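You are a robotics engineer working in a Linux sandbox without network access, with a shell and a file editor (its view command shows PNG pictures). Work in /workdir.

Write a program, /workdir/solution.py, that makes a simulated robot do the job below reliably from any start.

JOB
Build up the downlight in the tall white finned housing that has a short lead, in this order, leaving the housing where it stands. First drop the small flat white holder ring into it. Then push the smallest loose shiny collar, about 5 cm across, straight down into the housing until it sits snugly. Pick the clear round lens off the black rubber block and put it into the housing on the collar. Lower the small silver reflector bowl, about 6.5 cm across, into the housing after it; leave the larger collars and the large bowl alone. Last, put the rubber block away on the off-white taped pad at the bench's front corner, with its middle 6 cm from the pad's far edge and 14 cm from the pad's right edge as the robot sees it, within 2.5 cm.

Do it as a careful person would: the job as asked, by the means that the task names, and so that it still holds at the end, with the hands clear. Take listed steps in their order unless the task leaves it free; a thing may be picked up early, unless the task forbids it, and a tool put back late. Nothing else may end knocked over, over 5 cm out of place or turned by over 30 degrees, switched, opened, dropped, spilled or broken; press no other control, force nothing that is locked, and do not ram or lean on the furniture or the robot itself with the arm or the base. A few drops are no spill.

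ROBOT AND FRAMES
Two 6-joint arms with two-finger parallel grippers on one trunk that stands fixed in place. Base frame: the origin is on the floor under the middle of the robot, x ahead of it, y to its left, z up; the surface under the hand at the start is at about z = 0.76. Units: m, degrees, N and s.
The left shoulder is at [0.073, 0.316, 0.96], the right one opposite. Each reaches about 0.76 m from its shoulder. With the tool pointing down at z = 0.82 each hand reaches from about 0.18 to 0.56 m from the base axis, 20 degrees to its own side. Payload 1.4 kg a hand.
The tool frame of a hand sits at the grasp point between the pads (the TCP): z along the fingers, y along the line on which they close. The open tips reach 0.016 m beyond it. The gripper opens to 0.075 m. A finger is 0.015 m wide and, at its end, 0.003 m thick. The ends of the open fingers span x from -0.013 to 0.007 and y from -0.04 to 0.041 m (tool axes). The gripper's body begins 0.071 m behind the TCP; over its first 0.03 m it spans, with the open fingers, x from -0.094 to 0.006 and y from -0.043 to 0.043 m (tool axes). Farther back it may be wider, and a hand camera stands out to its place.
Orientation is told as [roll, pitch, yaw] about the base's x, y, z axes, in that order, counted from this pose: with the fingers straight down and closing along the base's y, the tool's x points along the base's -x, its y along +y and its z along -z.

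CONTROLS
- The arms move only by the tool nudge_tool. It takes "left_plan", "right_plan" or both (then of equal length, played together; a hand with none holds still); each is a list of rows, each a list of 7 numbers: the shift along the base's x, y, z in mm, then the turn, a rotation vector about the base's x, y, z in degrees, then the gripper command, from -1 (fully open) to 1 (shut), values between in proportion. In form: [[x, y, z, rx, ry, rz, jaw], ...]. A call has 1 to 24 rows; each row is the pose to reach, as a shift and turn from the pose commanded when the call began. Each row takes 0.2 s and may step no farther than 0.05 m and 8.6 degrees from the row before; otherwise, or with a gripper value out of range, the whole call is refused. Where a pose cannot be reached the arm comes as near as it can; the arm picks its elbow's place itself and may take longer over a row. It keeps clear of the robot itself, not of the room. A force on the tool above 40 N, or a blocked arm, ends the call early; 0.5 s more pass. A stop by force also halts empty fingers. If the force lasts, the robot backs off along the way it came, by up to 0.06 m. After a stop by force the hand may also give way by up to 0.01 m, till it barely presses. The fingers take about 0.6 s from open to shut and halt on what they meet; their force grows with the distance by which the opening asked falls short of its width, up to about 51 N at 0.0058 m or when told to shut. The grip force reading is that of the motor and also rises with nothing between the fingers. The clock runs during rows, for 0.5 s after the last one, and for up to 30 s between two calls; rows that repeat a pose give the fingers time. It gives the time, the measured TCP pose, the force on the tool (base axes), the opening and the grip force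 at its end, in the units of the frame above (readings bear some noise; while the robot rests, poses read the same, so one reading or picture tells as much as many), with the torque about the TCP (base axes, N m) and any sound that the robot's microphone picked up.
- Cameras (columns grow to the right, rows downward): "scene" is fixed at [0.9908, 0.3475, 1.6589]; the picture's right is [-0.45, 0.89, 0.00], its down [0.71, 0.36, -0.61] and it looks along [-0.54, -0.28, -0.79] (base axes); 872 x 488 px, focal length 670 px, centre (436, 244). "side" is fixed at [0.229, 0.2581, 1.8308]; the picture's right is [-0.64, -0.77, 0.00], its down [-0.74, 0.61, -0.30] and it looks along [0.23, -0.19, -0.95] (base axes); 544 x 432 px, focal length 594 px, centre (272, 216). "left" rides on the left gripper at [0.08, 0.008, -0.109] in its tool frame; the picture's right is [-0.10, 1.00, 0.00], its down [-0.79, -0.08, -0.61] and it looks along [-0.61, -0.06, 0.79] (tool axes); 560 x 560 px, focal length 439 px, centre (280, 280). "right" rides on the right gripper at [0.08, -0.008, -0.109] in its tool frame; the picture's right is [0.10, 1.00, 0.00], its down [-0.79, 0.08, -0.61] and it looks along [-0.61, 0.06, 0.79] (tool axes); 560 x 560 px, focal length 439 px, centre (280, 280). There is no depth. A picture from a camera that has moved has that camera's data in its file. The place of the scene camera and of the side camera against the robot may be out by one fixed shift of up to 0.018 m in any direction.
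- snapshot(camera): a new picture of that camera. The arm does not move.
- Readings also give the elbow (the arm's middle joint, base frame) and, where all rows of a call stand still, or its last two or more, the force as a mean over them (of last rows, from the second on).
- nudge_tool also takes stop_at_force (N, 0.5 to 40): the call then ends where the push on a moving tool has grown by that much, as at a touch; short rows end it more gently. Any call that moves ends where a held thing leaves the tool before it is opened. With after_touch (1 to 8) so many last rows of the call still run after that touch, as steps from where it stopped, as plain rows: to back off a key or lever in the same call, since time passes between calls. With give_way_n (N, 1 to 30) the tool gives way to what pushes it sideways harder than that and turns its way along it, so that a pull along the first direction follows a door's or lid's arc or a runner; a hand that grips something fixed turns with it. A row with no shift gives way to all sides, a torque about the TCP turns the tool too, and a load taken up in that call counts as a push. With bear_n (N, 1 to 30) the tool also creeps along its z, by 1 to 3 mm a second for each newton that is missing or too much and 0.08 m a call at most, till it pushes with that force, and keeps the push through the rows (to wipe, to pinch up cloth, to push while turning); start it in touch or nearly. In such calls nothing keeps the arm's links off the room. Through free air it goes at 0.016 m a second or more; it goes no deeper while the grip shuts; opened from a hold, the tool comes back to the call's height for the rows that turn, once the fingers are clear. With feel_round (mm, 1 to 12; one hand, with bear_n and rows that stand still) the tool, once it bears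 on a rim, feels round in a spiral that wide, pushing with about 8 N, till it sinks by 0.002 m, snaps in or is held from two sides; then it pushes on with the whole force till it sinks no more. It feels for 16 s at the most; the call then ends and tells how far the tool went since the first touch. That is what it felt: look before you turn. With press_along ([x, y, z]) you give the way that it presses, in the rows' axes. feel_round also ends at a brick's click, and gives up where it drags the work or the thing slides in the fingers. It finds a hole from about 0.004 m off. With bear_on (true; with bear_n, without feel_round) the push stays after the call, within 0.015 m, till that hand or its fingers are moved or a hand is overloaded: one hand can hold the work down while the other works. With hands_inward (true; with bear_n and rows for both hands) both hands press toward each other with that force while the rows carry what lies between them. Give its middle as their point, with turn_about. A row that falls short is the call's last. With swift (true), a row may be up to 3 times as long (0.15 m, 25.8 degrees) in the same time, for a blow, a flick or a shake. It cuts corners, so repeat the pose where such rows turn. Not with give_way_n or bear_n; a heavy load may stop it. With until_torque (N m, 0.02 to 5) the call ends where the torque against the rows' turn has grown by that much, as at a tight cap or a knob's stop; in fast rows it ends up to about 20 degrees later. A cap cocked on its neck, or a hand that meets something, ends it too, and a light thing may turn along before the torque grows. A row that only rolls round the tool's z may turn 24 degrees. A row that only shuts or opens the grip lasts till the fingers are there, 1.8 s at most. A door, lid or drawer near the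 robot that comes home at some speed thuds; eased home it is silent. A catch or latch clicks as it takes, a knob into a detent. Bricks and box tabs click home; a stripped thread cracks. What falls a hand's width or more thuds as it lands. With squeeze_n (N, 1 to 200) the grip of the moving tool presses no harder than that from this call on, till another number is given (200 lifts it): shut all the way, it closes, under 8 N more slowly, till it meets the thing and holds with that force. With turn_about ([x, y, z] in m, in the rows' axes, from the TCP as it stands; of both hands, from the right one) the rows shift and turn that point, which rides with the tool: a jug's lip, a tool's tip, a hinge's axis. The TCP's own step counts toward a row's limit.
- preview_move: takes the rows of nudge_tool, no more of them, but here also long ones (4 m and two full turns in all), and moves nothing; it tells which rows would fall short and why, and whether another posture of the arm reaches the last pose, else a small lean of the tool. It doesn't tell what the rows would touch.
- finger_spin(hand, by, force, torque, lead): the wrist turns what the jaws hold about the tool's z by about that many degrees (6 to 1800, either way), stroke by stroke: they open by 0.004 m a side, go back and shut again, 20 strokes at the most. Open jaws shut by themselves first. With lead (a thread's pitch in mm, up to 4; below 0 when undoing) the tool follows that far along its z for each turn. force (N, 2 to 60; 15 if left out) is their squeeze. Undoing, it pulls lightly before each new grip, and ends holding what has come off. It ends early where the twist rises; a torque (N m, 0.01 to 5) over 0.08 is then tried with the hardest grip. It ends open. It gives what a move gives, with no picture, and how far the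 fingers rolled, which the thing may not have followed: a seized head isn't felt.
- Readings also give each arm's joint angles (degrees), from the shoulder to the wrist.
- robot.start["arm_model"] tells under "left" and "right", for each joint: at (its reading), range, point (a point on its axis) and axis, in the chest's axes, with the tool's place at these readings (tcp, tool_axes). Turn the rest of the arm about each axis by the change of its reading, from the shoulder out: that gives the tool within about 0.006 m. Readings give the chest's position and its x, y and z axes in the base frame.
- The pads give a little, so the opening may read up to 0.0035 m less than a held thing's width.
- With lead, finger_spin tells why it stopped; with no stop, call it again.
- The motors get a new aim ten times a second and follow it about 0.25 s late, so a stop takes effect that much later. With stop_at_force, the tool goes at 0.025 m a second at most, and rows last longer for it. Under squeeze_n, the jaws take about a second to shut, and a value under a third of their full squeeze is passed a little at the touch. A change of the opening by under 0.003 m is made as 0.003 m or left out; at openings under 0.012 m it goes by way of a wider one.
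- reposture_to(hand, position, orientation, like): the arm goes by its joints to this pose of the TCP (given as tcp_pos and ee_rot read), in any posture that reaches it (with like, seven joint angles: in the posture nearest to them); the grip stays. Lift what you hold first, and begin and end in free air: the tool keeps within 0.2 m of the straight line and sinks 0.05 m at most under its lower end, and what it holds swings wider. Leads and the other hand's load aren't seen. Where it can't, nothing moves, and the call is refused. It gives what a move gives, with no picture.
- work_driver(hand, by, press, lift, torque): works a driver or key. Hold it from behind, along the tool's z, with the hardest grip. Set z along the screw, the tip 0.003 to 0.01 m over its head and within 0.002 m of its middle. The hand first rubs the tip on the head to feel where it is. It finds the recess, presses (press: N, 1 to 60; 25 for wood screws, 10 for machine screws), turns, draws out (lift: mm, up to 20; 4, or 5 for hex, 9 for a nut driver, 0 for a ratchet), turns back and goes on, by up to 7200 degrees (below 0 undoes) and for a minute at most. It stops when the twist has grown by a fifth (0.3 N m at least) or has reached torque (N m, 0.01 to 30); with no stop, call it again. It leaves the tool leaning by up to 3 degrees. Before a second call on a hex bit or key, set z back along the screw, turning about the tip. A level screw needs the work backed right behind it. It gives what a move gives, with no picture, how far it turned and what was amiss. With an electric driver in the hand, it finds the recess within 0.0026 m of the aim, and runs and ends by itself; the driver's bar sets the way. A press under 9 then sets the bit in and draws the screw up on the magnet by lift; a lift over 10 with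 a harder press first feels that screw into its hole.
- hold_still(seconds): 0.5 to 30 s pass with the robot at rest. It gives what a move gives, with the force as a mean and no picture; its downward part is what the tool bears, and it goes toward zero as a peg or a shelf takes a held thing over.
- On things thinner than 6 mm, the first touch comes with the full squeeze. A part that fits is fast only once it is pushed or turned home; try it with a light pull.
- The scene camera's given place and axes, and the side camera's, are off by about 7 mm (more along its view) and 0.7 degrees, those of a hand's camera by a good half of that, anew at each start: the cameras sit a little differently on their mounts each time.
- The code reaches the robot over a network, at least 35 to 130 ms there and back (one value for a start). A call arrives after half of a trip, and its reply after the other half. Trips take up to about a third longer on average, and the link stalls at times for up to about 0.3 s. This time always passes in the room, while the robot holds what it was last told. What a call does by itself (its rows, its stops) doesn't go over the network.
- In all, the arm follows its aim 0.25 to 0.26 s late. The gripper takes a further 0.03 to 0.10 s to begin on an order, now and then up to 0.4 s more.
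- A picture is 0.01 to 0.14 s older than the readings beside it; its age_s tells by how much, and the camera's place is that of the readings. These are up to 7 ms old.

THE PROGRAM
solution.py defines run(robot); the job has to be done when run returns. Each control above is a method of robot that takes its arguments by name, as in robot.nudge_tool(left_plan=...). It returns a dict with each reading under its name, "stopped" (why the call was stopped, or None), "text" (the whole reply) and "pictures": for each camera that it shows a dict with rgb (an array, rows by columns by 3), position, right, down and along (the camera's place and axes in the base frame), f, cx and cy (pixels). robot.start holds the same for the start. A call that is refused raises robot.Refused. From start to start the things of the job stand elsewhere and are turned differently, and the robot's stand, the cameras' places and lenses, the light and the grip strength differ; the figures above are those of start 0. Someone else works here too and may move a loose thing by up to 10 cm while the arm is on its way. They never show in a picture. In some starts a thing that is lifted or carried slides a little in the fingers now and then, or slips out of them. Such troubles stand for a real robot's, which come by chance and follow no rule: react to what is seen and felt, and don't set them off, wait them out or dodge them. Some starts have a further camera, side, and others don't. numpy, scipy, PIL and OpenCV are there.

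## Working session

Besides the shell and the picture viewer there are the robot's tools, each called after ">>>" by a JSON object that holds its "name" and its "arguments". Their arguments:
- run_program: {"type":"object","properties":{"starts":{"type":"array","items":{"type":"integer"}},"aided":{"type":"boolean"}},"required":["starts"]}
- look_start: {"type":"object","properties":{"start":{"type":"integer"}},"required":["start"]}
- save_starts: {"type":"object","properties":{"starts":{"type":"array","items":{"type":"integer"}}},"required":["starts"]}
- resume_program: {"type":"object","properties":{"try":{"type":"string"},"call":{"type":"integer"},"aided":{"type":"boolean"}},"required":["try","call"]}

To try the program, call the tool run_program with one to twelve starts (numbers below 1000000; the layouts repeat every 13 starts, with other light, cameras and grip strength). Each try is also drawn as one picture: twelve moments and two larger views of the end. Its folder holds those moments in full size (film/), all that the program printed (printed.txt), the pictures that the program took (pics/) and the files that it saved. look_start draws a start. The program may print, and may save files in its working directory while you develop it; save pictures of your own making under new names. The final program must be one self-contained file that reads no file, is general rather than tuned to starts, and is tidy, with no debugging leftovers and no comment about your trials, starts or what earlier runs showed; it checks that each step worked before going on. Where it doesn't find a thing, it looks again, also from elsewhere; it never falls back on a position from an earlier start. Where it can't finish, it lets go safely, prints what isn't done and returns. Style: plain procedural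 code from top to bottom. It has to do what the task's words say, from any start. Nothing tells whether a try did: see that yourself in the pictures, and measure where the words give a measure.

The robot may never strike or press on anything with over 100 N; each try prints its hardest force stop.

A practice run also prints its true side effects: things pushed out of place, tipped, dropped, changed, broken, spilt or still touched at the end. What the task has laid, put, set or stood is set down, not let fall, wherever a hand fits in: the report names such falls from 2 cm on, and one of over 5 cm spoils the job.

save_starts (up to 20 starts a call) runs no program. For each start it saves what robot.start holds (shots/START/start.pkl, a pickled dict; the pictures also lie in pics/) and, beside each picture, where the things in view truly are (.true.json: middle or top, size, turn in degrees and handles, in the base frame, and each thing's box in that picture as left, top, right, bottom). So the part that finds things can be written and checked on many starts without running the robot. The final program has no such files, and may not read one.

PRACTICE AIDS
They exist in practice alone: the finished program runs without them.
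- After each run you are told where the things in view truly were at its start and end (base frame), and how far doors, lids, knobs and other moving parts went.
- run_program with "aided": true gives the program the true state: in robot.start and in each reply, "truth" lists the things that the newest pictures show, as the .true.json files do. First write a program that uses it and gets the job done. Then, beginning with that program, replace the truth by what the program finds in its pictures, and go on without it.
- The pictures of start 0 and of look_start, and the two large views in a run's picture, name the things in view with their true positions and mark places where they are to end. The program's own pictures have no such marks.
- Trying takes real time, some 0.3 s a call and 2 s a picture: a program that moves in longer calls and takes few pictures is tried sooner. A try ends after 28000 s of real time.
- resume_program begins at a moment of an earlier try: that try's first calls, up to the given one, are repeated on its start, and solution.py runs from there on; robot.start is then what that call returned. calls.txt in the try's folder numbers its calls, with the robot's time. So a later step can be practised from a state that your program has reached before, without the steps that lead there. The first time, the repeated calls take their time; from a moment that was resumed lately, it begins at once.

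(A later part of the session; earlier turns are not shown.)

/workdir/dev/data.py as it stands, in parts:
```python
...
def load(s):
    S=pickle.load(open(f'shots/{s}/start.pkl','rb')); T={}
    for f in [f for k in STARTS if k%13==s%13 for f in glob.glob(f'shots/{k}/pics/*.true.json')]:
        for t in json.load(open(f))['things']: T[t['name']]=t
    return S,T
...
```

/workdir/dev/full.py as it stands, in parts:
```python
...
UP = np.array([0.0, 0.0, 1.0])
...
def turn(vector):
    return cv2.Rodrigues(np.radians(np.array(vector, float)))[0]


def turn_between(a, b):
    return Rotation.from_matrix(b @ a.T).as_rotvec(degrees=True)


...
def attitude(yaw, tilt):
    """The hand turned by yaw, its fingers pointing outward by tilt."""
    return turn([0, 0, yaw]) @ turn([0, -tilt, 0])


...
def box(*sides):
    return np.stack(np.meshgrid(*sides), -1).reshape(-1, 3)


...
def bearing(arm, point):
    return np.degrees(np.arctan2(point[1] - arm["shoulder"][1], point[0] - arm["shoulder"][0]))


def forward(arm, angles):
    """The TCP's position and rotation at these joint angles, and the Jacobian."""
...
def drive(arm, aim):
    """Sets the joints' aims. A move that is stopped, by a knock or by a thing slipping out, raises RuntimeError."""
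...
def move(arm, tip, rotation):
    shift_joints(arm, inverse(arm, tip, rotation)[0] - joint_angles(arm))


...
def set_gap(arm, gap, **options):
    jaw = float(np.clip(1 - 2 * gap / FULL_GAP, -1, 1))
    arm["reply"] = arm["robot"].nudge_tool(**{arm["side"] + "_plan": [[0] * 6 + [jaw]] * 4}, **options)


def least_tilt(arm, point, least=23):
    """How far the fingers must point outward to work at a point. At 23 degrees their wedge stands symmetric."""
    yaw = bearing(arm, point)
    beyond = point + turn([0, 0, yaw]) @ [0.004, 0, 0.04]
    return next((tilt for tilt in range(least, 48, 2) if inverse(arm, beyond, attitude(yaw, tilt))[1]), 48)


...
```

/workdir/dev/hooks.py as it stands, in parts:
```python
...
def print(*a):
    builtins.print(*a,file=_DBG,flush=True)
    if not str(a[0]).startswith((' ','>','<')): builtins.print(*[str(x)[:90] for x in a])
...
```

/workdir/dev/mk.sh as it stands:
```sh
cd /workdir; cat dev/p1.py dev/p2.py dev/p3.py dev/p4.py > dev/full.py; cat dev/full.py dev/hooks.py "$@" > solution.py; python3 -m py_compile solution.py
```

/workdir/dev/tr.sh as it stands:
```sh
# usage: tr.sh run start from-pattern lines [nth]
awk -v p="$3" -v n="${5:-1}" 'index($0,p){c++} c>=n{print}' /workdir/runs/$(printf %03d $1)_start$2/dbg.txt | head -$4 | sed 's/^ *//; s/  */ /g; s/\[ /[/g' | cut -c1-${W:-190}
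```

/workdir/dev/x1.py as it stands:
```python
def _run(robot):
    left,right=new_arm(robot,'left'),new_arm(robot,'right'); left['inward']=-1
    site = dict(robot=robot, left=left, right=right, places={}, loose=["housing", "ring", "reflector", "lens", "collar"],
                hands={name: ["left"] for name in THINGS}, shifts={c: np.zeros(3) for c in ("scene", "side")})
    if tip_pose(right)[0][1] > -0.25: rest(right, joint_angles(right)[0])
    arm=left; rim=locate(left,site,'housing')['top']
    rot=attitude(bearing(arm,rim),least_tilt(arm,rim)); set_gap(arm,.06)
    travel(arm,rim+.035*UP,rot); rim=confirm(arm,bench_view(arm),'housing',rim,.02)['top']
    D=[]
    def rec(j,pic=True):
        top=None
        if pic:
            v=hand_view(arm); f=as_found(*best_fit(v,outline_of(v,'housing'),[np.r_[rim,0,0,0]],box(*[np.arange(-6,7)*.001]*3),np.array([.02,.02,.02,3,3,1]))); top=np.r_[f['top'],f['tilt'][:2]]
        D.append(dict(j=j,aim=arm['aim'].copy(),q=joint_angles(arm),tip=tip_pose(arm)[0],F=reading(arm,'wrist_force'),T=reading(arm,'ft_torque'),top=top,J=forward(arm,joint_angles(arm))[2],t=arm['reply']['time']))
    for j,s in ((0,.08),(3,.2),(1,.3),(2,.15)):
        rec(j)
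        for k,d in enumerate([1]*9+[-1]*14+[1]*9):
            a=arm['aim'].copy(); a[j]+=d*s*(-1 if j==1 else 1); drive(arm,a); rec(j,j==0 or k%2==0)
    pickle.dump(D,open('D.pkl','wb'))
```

>>> {"name": "run_program", "arguments": {"starts": [6], "aided": true}}

```text
start 6: the program ran to its end; ended at 137 s after 224 calls; force stops 0; side effects: none; picture: runs/022_start6/film.png
truly, at the start (base frame, m): holder ring middle [0.515, 0.127, 0.762], turned 3.0 degrees; downlight housing middle [0.593, 0.011, 0.794], turned -10.0 degrees; reflector collar middle [0.41, -0.06, 0.774], turned -90.0 degrees; first housing mouth top [0.593, 0.011, 0.775], turned -2.0 degrees; lens middle [0.39, 0.04, 0.785], turned -90.0 degrees; reflector middle [0.43, 0.14, 0.776], turned -90.0 degrees; rubber block middle [0.39, 0.04, 0.772], turned -90.0 degrees; taped work pad top [0.384, -0.282, 0.762], turned -90.0 degrees; large reflector collar middle [0.418, 0.602, 0.78], turned -22.0 degrees; tissue paper middle [0.36, 0.256, 0.762], its own corners [[0.351, 0.253, 0.764], [0.356, 0.247, 0.76], [0.369, 0.258, 0.76], [0.363, 0.265, 0.76]], 100% lying open; right torque collar middle [0.375, -0.405, 0.971], turned to 60.0 degrees (shut 0.0, open 200.0); tissue paper middle [0.313, -0.315, 0.762], its own corners [[0.274, -0.296, 0.762], [0.295, -0.355, 0.762], [0.353, -0.333, 0.762], [0.332, -0.275, 0.762]], 100% lying open; electric screwdriver middle [0.376, -0.405, 1.085], turned -60.0 degrees; right driver bit middle [0.374, -0.405, 0.917], turned to -0.0 degrees (shut 0.0, open 360.0); right start lever middle [0.388, -0.426, 1.057], turned to -0.0 degrees (shut 0.0, open 4.0); large reflector collar middle [0.562, 0.483, 0.78], turned -28.0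 degrees
truly, at the end (base frame, m): holder ring middle [0.515, 0.127, 0.762], turned 3.0 degrees; downlight housing middle [0.593, 0.011, 0.794], turned -10.0 degrees; reflector collar middle [0.41, -0.06, 0.774], turned -90.0 degrees; first housing mouth top [0.593, 0.011, 0.775], turned -2.0 degrees; lens middle [0.39, 0.04, 0.785], turned -90.0 degrees; reflector middle [0.43, 0.14, 0.776], turned -90.0 degrees; rubber block middle [0.39, 0.04, 0.772], turned -90.0 degrees; taped work pad top [0.384, -0.282, 0.762], turned -90.0 degrees; downlight lead middle [0.582, -0.037, 0.764]; lead connector middle [0.559, -0.069, 0.763], turned -40.0 degrees; screw middle [0.59, -0.165, 0.762], turned 105.0 degrees; screw middle [0.615, -0.163, 0.762], turned 106.0 degrees; screw bag middle [0.672, -0.161, 0.784]; screw middle [0.598, -0.166, 0.766], turned -80.0 degrees; screw middle [0.607, -0.163, 0.762], turned -78.0 degrees; screw middle [0.598, -0.167, 0.762], turned 100.0 degrees
truly, parts that move: right torque collar turns from 0 (shut) to 200 (open) degrees: 60 at the start, 60 to 60 on the way, 60 at the end; right driver bit turns from 0 (shut) to 360 (open) degrees: -0 at the start, -0 to -0 on the way, -0 at the end; right start lever turns from 0 (shut) to 4 (open) degrees: -0 at the start, -0 to -0 on the way, -0 at the end
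calls 224 pics 89 real 142 s cpu 9
```

```bash
cd /workdir; cat > dev/an5.py <<'E'
import pickle,numpy as np,sys
import matplotlib
E
python3 -c "import matplotlib" 2>&1; cat > dev/an5.py <<'E'
import pickle,numpy as np,sys,cv2
np.set_printoptions(precision=2,suppress=True,linewidth=200)
D=pickle.load(open(sys.argv[1]+'/D.pkl','rb'))
e=np.array([np.radians(d['aim']-d['q']) for d in D]); tau=np.array([d['J'].T@np.r_[d['F'],d['T']] for d in D])
for j in range(6):
    p=np.polyfit(e[:,j],tau[:,j],1); print(j,'K,offset',p,'res',np.std(tau[:,j]-np.polyval(p,e[:,j])).round(3),'range',np.degrees([e[:,j].min(),e[:,j].max()]))
im=np.full((900,1300,3),255,'u1')
def plot(r,c,series,lab):
    allv=np.concatenate([s[:,1] for s in series]); lo,hi=allv.min(),allv.max()
    for s,col in zip(series,[(0,0,0),(0,0,255),(255,0,0),(0,160,0),(200,0,200),(0,150,200),(120,120,120)]):
        P=np.c_[c*325+10+s[:,0]*9,r*450+430-(s[:,1]-lo)/(hi-lo)*400].astype('i4'); cv2.polylines(im,[P],False,col,1)
        for p in P: cv2.circle(im,tuple(map(int,p)),2,col,-1)
    cv2.putText(im,'%s %.2f..%.2f'%(lab,lo,hi),(c*325+5,r*450+15),0,.45,(0,0,0))
for c,j in enumerate((0,3,1,2)):
    S=[d for d in D if d['j']==j]; k=np.arange(len(S)); q=np.array([d['q'] for d in S]); a=np.array([d['aim'] for d in S])
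    plot(0,c,[np.c_[k,a[:,j]-q[0,j]],np.c_[k,q[:,j]-q[0,j]]]+[np.c_[k,q[:,i]-q[0,i]] for i in (0,1,2,3) if i!=j],'joint %d deg'%j)
    rad=S[0]['tip']-[.073,.316,0]; rad[2]=0; rad/=np.linalg.norm(rad); B=np.array([rad,np.cross([0,0,1],rad),[0,0,1]])
    kk=[i for i in k if S[i]['top'] is not None]; top=np.array([S[i]['top'][:3]-S[0]['top'][:3] for i in kk])@B.T*-1e3
    plot(1,c,[np.c_[kk,top[:,i]] for i in range(3)],'true-read rad/tan/z mm')
cv2.imwrite('/tmp/m.png',im)
E
python3 dev/an5.py runs/022_start6
```

```text
Traceback (most recent call last):
  File "<string>", line 1, in <module>
    import matplotlib
ModuleNotFoundError: No module named 'matplotlib'
0 K,offset [-54.33  -0.  ] res 0.318 range [-0.27  0.31]
1 K,offset [26.15  0.09] res 1.172 range [-1.28  0.81]
2 K,offset [15.68 -0.2 ] res 1.793 range [-2.22  1.57]
3 K,offset [-54.87  -0.26] res 1.704 range [-0.85  1.27]
4 K,offset [9.22 0.03] res 0.092 range [-0.21  0.18]
5 K,offset [10.78  0.  ] res 0.035 range [-0.21  0.09]
```

View /tmp/m.png

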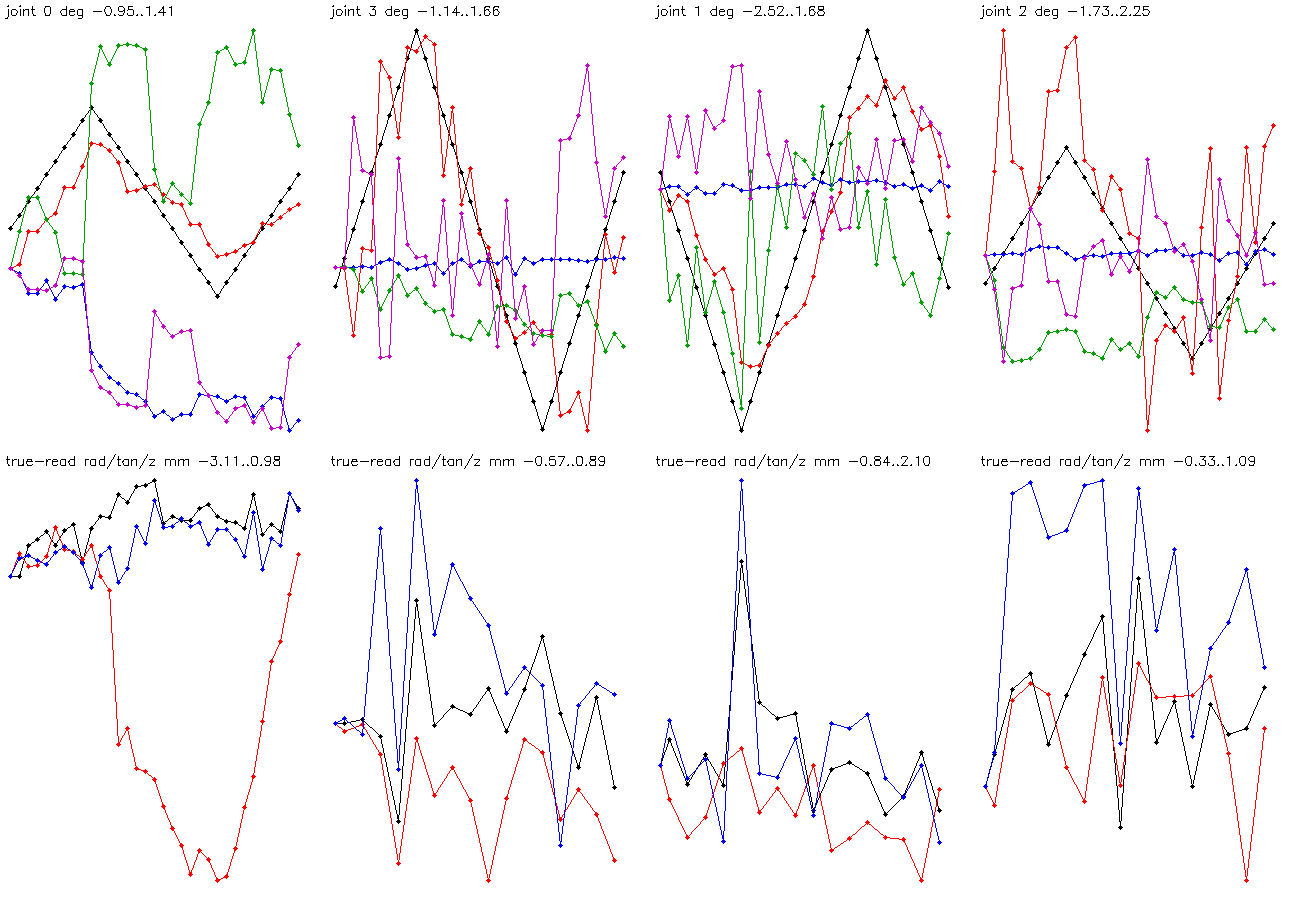

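```bash
cd /workdir; python3 - <<'E'
s=open('dev/x1.py').read()
s=s[:s.index('    for j,s in')]+'''    base=least_tilt(arm,rim)
    for extra in (0,6,12):
      for mode in ('like','nolike','nudge'):
        rot=attitude(bearing(arm,rim),base+extra); move(arm,rim+.05*UP,rot); move(arm,rim+.02*UP,rot)
        rad=turn([0,0,bearing(arm,rim)])[:,0]; p0,R0,_=forward(arm,arm['aim']); j=(extra,mode); rec(j,False); last=0
        for k,d in enumerate(np.cumsum([0,0,0,0]+[1]*8+[-1]*12)):
            p=p0+rad*d*.001; o=Rotation.from_matrix(R0).as_euler('xyz',degrees=True).tolist()
            a=arm['aim']
            for _ in range(5):
                at,fa,J=forward(arm,a); a=a+np.degrees(np.linalg.solve(J,np.r_[p-at,np.radians(turn_between(fa,R0))]))
            if mode=='like': drive(arm,a)
            elif mode=='nolike': arm['reply']=robot.reposture_to(hand='left',position=p.tolist(),orientation=o)
            else: arm['reply']=robot.nudge_tool(left_plan=[[*(rad*(d-last)).tolist(),0,0,0,-.6]]*2)
            arm['aim']=a; last=d; rec(j,False); D[-1]['d']=d
    pickle.dump(D,open('D.pkl','wb'))
'''
open('dev/x2.py','w').write(s)
E
sh dev/mk.sh dev/x2.py
```

```text
(no output)
```

>>> {"name": "run_program", "arguments": {"starts": [6]}}

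```text
start 6: the program ran to its end; ended at 225 s after 246 calls; force stops 0; side effects: none; picture: runs/023_start6/film.png
truly, at the start (base frame, m): holder ring middle [0.515, 0.127, 0.762], turned 3.0 degrees; downlight housing middle [0.593, 0.011, 0.794], turned -10.0 degrees; reflector collar middle [0.41, -0.06, 0.774], turned -90.0 degrees; first housing mouth top [0.593, 0.011, 0.775], turned -2.0 degrees; lens middle [0.39, 0.04, 0.785], turned -90.0 degrees; reflector middle [0.43, 0.14, 0.776], turned -90.0 degrees; rubber block middle [0.39, 0.04, 0.772], turned -90.0 degrees; taped work pad top [0.384, -0.282, 0.762], turned -90.0 degrees; large reflector collar middle [0.418, 0.602, 0.78], turned -22.0 degrees; tissue paper middle [0.36, 0.256, 0.762], its own corners [[0.351, 0.253, 0.764], [0.356, 0.247, 0.76], [0.369, 0.258, 0.76], [0.363, 0.265, 0.76]], 100% lying open; right torque collar middle [0.375, -0.405, 0.971], turned to 60.0 degrees (shut 0.0, open 200.0); tissue paper middle [0.313, -0.315, 0.762], its own corners [[0.274, -0.296, 0.762], [0.295, -0.355, 0.762], [0.353, -0.333, 0.762], [0.332, -0.275, 0.762]], 100% lying open; electric screwdriver middle [0.376, -0.405, 1.085], turned -60.0 degrees; right driver bit middle [0.374, -0.405, 0.917], turned to -0.0 degrees (shut 0.0, open 360.0); right start lever middle [0.388, -0.426, 1.057], turned to -0.0 degrees (shut 0.0, open 4.0); large reflector collar middle [0.562, 0.483, 0.78], turned -28.0 degrees
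truly, at the end (base frame, m): holder ring middle [0.515, 0.127, 0.762], turned 3.0 degrees; downlight housing middle [0.593, 0.01, 0.794], turned -12.0 degrees; reflector collar middle [0.41, -0.06, 0.774], turned -90.0 degrees; first housing mouth top [0.593, 0.01, 0.775], turned -4.0 degrees; lens middle [0.39, 0.04, 0.785], turned -90.0 degrees; reflector middle [0.43, 0.14, 0.776], turned -90.0 degrees; rubber block middle [0.39, 0.04, 0.772], turned -90.0 degrees; taped work pad top [0.384, -0.282, 0.762], turned -90.0 degrees; downlight lead middle [0.58, -0.038, 0.764]; lead connector middle [0.558, -0.07, 0.763], turned -40.0 degrees; screw middle [0.59, -0.165, 0.762], turned 105.0 degrees; screw middle [0.615, -0.163, 0.762], turned 106.0 degrees; screw middle [0.598, -0.167, 0.762], turned 100.0 degrees; screw middle [0.607, -0.163, 0.762], turned -78.0 degrees; screw middle [0.598, -0.166, 0.766], turned -80.0 degrees; screw middle [0.578, -0.169, 0.762], turned 98.0 degrees
truly, parts that move: right torque collar turns from 0 (shut) to 200 (open) degrees: 60 at the start, 60 to 60 on the way, 60 at the end; right driver bit turns from 0 (shut) to 360 (open) degrees: -0 at the start, -0 to -0 on the way, -0 at the end; right start lever turns from 0 (shut) to 4 (open) degrees: -0 at the start, -0 to -0 on the way, -0 at the end
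calls 246 pics 5 real 176 s cpu 3
```

```bash
cd /workdir; cat > dev/an6.py <<'E'
import pickle,numpy as np,sys,cv2
D=pickle.load(open(sys.argv[1]+'/D.pkl','rb'))
im=np.full((840,1260,3),255,'u1')
keys=list(dict.fromkeys(d['j'] for d in D))
for n,j in enumerate(keys):
    S=[d for d in D if d['j']==j]; r,c=n//3,n%3
    rad=S[0]['tip']-[.073,.316,0]; rad[2]=0; rad/=np.linalg.norm(rad); B=np.array([rad,np.cross([0,0,1],rad),[0,0,1]])
    t=np.array([d['tip']-S[0]['tip'] for d in S])@B.T*1e3; cmd=np.array([d.get('d',0) for d in S])
    for y in range(-8,11,2): cv2.line(im,(c*420,r*280+160-y*14),(c*420+410,r*280+160-y*14),(225,225,225))
    for s,col in zip([cmd,t[:,0],t[:,1],t[:,2]],[(0,0,0),(0,0,255),(0,160,0),(255,0,0)]):
        P=np.c_[c*420+10+np.arange(len(s))*16,r*280+160-s*14].astype('i4'); cv2.polylines(im,[P],False,col,1)
        for p in P: cv2.circle(im,tuple(map(int,p)),2,col,-1)
    cv2.putText(im,'%s J4=%.0f'%(j,S[0]['q'][2]),(c*420+5,r*280+15),0,.5,(0,0,0))
cv2.imwrite('/tmp/m.png',im)
E
python3 dev/an6.py runs/023_start6
```

```text
(no output)
```

View /tmp/m.png

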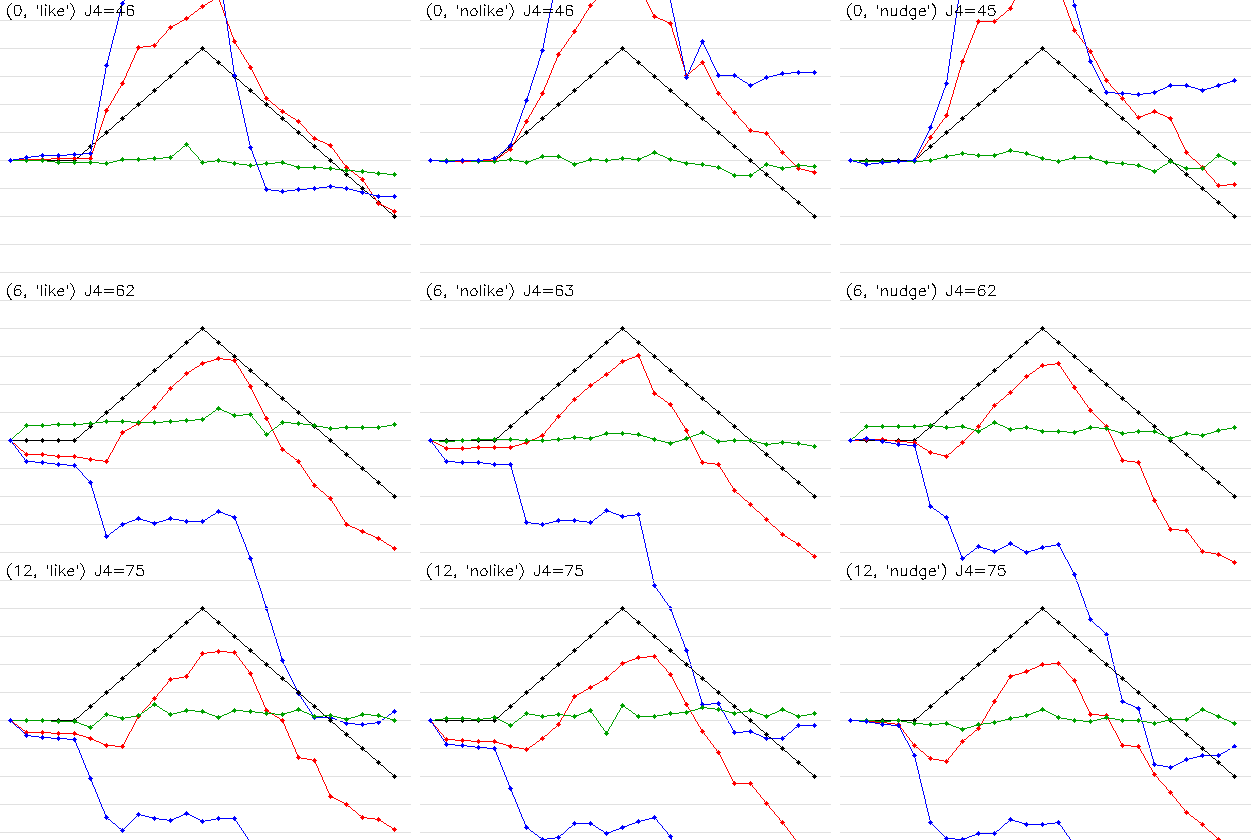

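```bash
cd /workdir; python3 - <<'E'
s=open('dev/x1.py').read()
s=s.replace("    for j,s in ((0,.08),(3,.2),(1,.3),(2,.15)):","    set_gap(arm,.03); move(arm,rim+.0*UP,rot)\n    for j,s in ((4,.2),(3,.2),(2,.12),(0,.08)):").replace("rec(j,j==0 or k%2==0)","rec(j,j in(0,4) or k%2==0)").replace("box(*[np.arange(-6,7)*.001]*3)","box(*[np.arange(-6,7)*.0012]*3)")
open('dev/x1.py','w').write(s)
s=open('dev/an5.py').read()
s=s.replace("enumerate((0,3,1,2))","enumerate(dict.fromkeys(d['j'] for d in D))")
s=s.replace("    plot(1,c,[np.c_[kk,top[:,i]] for i in range(3)],'true-read rad/tan/z mm')","    t=np.array([d['tip']-S[0]['tip'] for d in S])@B.T*1e3; i={0:1,4:1,3:0,2:2}[j]\n    plot(1,c,[np.c_[k,t[:,i]],np.c_[kk,t[kk,i]+top[:,i]]]+[np.c_[kk,t[kk,m]+top[:,m]] for m in range(3) if m!=i],'read, true, others mm')")
s=s.replace("900,1300","660,1300").replace("r*450+430-(s[:,1]-lo)/(hi-lo)*400","r*330+320-(s[:,1]-lo)/(hi-lo)*295").replace("r*450+15","r*330+15")
open('dev/an5.py','w').write(s)
E
sh dev/mk.sh dev/x1.py
```

```text
(no output)
```

>>> {"name": "run_program", "arguments": {"starts": [0], "aided": true}}

```text
start 0: the program ran to its end; ended at 120 s after 242 calls; force stops 0; side effects: none; picture: runs/024_start0/film.png
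truly, at the start (base frame, m): holder ring middle [0.568, 0.358, 0.762], turned 149.0 degrees; downlight housing middle [0.655, 0.204, 0.794], turned -23.0 degrees; reflector collar middle [0.46, 0.14, 0.774], turned -90.0 degrees; first housing mouth top [0.655, 0.204, 0.775], turned -15.0 degrees; lens middle [0.44, 0.24, 0.785], turned -90.0 degrees; reflector middle [0.48, 0.34, 0.776], turned -90.0 degrees; rubber block middle [0.44, 0.24, 0.772], turned -90.0 degrees; taped work pad top [0.434, -0.082, 0.762], turned -90.0 degrees; right driver bit middle [0.425, -0.205, 0.917], turned to -0.0 degrees (shut 0.0, open 360.0); right torque collar middle [0.425, -0.205, 0.971], turned to 60.0 degrees (shut 0.0, open 200.0); tape roll middle [0.549, -0.268, 0.786], turned -90.0 degrees; right start lever middle [0.438, -0.226, 1.057], turned to -0.0 degrees (shut 0.0, open 4.0); tissue paper middle [0.364, -0.115, 0.762], its own corners [[0.324, -0.096, 0.762], [0.345, -0.155, 0.762], [0.403, -0.133, 0.762], [0.382, -0.075, 0.762]], 100% lying open; LED test bulb middle [0.467, -0.401, 0.69], turned 0.0 degrees; electric screwdriver middle [0.426, -0.205, 1.085], turned -60.0 degrees; right direction switch middle [0.404, -0.218, 1.143], slid to -0.0 (shut 0.0, open 0.01)
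truly, at the end (base frame, m): holder ring middle [0.568, 0.358, 0.762], turned 149.0 degrees; downlight housing middle [0.655, 0.204, 0.794], turned -23.0 degrees; reflector collar middle [0.46, 0.14, 0.774], turned -90.0 degrees; first housing mouth top [0.655, 0.204, 0.775], turned -15.0 degrees; lens middle [0.44, 0.24, 0.785], turned -90.0 degrees; reflector middle [0.48, 0.34, 0.776], turned -90.0 degrees; rubber block middle [0.44, 0.24, 0.772], turned -90.0 degrees; taped work pad top [0.434, -0.082, 0.762], turned -90.0 degrees; downlight lead middle [0.633, 0.159, 0.764]; right driver bit middle [0.425, -0.205, 0.917], turned to -0.0 degrees (shut 0.0, open 360.0); lead connector middle [0.604, 0.133, 0.763], turned -53.0 degrees; right torque collar middle [0.425, -0.205, 0.971], turned to 60.0 degrees (shut 0.0, open 200.0); tape roll middle [0.549, -0.268, 0.786], turned -90.0 degrees; right start lever middle [0.438, -0.226, 1.057], turned to -0.0 degrees (shut 0.0, open 4.0); screw bag middle [0.722, 0.039, 0.784]; tissue paper middle [0.364, -0.115, 0.762], its own corners [[0.324, -0.096, 0.762], [0.345, -0.155, 0.762], [0.403, -0.133, 0.762], [0.382, -0.075, 0.762]], 100% lying open
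truly, parts that move: right driver bit turns from 0 (shut) to 360 (open) degrees: -0 at the start, -0 to -0 on the way, -0 at the end; right torque collar turns from 0 (shut) to 200 (open) degrees: 60 at the start, 60 to 60 on the way, 60 at the end; right start lever turns from 0 (shut) to 4 (open) degrees: -0 at the start, -0 to -0 on the way, -0 at the end; right direction switch slides from 0 (shut) to 10 (open) mm: -0 at the start, -0 to -0 on the way, -0 at the end
calls 242 pics 105 real 123 s cpu 8
```

```bash
cd /workdir; python3 dev/an5.py runs/024_start0; python3 - <<'E'
import pickle,numpy as np
np.set_printoptions(precision=3,suppress=True)
D=pickle.load(open('/workdir/runs/024_start0/D.pkl','rb')); print(D[0]['q']); print(D[0]['J'][:3])
E
```

```text
0 K,offset [-11.     0.05] res 0.315 range [-0.28  0.26]
1 K,offset [-17.26   0.18] res 0.939 range [-1.1  -0.08]
2 K,offset [1.8  0.02] res 1.529 range [-0.87  0.64]
3 K,offset [-55.11  -0.1 ] res 1.217 range [-0.79  0.83]
4 K,offset [-1.9  -0.03] res 0.092 range [-0.54  0.72]
5 K,offset [-1.87  0.01] res 0.04 range [-0.17  0.24]
[ 9.484 59.082 49.765 36.526 90.419 -0.1  ]
[[-0.097 -0.108 -0.242 -0.22   0.027 -0.007]
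 [-0.59   0.018  0.04   0.037  0.164 -0.043]
 [-0.    -0.578 -0.351 -0.1    0.001 -0.   ]]
```

View /tmp/m.png

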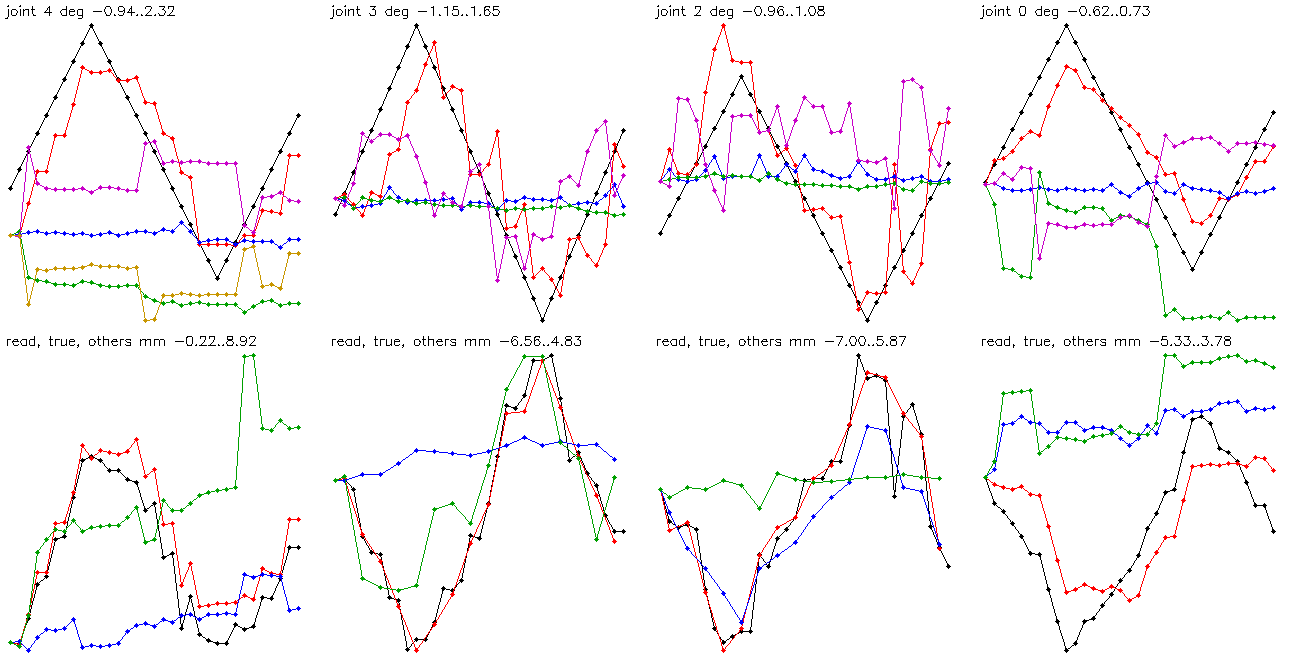

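```bash
cd /workdir; for s in 6 0; do sh dev/tr.sh 21 $s "put_in ['refl" 200 | grep -B14 "release refl" | grep -v "TRUE\|travel" | cut -c1-125; echo; done; sh dev/tr.sh 21 0 "put_in ['lens" 200 | grep "see_load\|confirm\|raised" | head -20 | cut -c1-125
```

```text
. 177 line_up tip [592.6 4.3 857. ] F [10.8 -4.2 -0.1] gap 32.2/0 H [596 10 794] t0 ref-H [0 1] bot 827 t3
. 178 settle tip [592.5 4.3 856.7] F [4.7 -2. 0. ] gap 32.5/0 H [596 10 794] t0 ref-H [0 1] bot 827 t3
. 179 settle tip [593.3 3.6 857.5] F [7.2 -3.7 -0.2] gap 32.5/0 H [596 10 794] t0 ref-H [1 0] bot 827 t3
[48] see_load reflector [591.8 4.2 864.9] d [0. 0. 0.] tilt [-3.6 -3.6] q 0.70 err [-5.2 -5.8 12.9]
[49] confirm housing [591.3 3.5 837.2] d [-0.6 -0.3 0.8] tilt [-0.1 -0.3] q 0.70 err [-4.7 -6.5 10.2]
. 181 put_in tip [591.3 2.8 845.8] F [-4.2 2.7 1.5] gap 32.5/0 H [596 10 794] t0 ref-H [-1 0] bot 818 t3
> lower_till_borne [] t=180.2 call=181
. 182 lower_till_borne tip [591.8 2.8 820.5] F [2. -0.3 3.8] gap 32.5/0 H [596 10 794] t0 ref-H [-1 0] bot 792 t3
. 183 settle tip [591.8 3.7 821.9] F [1.6 0.7 -2.3] gap 32.5/0 H [596 10 794] t0 ref-H [-1 0] bot 792 t3
. 184 settle tip [591.6 3.6 821.8] F [-4.4 2.7 -2.9] gap 32.5/0 H [595 10 794] t0 ref-H [0 0] bot 792 t3
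. 185 lower_till_borne tip [591.7 2.9 820.1] F [4.7 -2.2 6.8] gap 32.5/0 H [595 10 794] t0 ref-H [0 0] bot 792 t3
. 186 lower_till_borne tip [591.6 2.9 819.7] F [0. 0.7 6.5] gap 32.5/0 H [595 10 794] t0 ref-H [0 0] bot 792 t3
. 187 put_in tip [591.8 3.8 821. ] F [0.8 -0.4 0.8] gap 32.5/0 H [595 10 794] t0 ref-H [0 0] bot 792 t3
< tip [591.8 3.8 821. ] gap 32.5 F [0.8 -0.4 0.8] 
release reflector top [590.3 4.4 828.4] off [-1.4 0.6 7.4]

[95] see_load reflector [655.4 202.8 864.8] d [0. 0. 0.] tilt [-2.2 0.3] q 0.73 err [-1.6 -3.2 7.8]
[96] confirm housing [656.4 201.7 833.4] d [-1.1 -0.8 6.4] tilt [-0.6 -1.3] q 0.78 err [-1.6 -3.3 6.4]
. 323 put_in tip [658.3 202.9 845.4] F [1.1 -0.6 1.8] gap 31.1/0 H [658 205 794] t0 ref-H [1 0] bot 822 t2
. 324 settle tip [655.7 202.6 837. ] F [-3.2 1.2 0.1] gap 31.1/0 H [657 205 794] t1 ref-H [0 0] bot 813 t2
. 325 settle tip [655.4 203.2 838.8] F [-7.8 1.3 -2.5] gap 31.1/0 H [657 205 794] t0 ref-H [-1 0] bot 814 t2
> lower_till_borne [] t=282.3 call=325
. 326 lower_till_borne tip [655.7 203.5 818.8] F [12.9 -2.3 0.3] gap 31.1/0 H [656 205 794] t0 ref-H [1 1] bot 794 t2
. 327 lower_till_borne tip [655.5 202.9 816.5] F [-3.6 1.5 3.3] gap 31.1/0 H [657 205 794] t0 ref-H [0 1] bot 794 t2
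. 328 put_in tip [655.5 204.1 817.7] F [-1.3 0.1 -0.1] gap 31.1/0 H [656 205 794] t0 ref-H [1 1] bot 794 t2
< tip [655.5 204.1 817.7] gap 31.099999999999998 F [-1.3 0.1 -0.1] 
release reflector top [655.2 203.6 826.9] off [-0.3 -0.5 9.2]

[43] see_load lens [665.4 200.3 838.1] d [7.4 -0.6 -4.8] tilt [-0.3 -3.7] q 0.58 err [7.4 -1.7 0.1]
[44] confirm housing [658.1 204.1 832.8] d [-0.9 3.1 5.8] tilt [0.1 0.4] q 0.96 err [-0.9 0.1 5.8]
[45] see_load lens [655.2 204.2 850.8] d [-4.2 0.5 4. ] tilt [0.1 2.5] q 0.96 err [3.2 -0.8 3.8]
[46] confirm housing [658.5 204.3 832.3] d [0.2 0.2 -0.6] tilt [0.1 0.2] q 0.96 err [-0.5 0.3 5.3]
[47] see_load lens [662.4 203.2 846.7] d [0. 0. 0.] tilt [0.6 1.5] q 0.84 err [2.4 -2.8 5.7]
[48] confirm housing [659. 201.6 833.8] d [0.5 -2.7 1.5] tilt [0. -0.1] q 0.99 err [0. -2.4 6.8]
[49] see_load lens [654.1 202.5 845.6] d [-5. 1. 4.3] tilt [-0.6 1. ] q 0.71 err [-1.9 -2.5 8.6]
[50] confirm housing [658.6 201.1 832.5] d [-0.3 -0.5 -1.3] tilt [0. 0.1] q 0.95 err [-0.4 -2.9 5.5]
[51] see_load lens [661.2 200.3 843.5] d [0. 0. 0.] tilt [-0.5 0.4] q 0.66 err [-0.8 -2.7 8.5]
[52] confirm housing [659.4 201.1 832.8] d [0.7 -0. 0.3] tilt [-0. -0.] q 0.91 err [0.4 -2.9 5.8]
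[53] see_load lens [671.4 198.3 842.4] d [7.3 -1.6 -5.8] tilt [0.7 3.7] q 0.90 err [6.4 -4.7 2.4]
[54] confirm housing [659.3 201.1 833.3] d [-0.1 0. 0.6] tilt [-0.1 0. ] q 0.96 err [0.3 -2.9 6.3]
[55] see_load lens [658. 202.3 841. ] d [0. 0. 0.] tilt [0.8 5.3] q 0.98 err [6. -1.7 4. ]
[56] confirm housing [659.1 203.5 833.8] d [-0.2 2.4 0.4] tilt [-0. -0.1] q 0.96 err [0.1 -0.5 6.8]
[57] see_load lens [661.7 202.4 845.2] d [2.6 -0.2 -0.9] tilt [-0.6 -3.1] q 0.70 err [7.7 -1.6 2.2]
[58] confirm housing [658.4 204.4 833.5] d [-0.7 0.9 -0.2] tilt [0.1 0.1] q 0.97 err [-0.6 0.4 6.5]
< raised line_up RuntimeError('the lens would not line up with the housing')
< raised put_in RuntimeError('the lens would not line up with the housing')
[59] confirm lens [430.3 238. 787.9] d [-0.2 0. 0.9] tilt [-0.1 -0.3] q 1.00 err [-3.7 -1. 0.9]
[61] confirm lens [432.4 236.7 789.5] d [2.9 -1.7 1.6] tilt [-0.2 -0.6] q 0.99 err [-1.6 -2.3 2.5]
```

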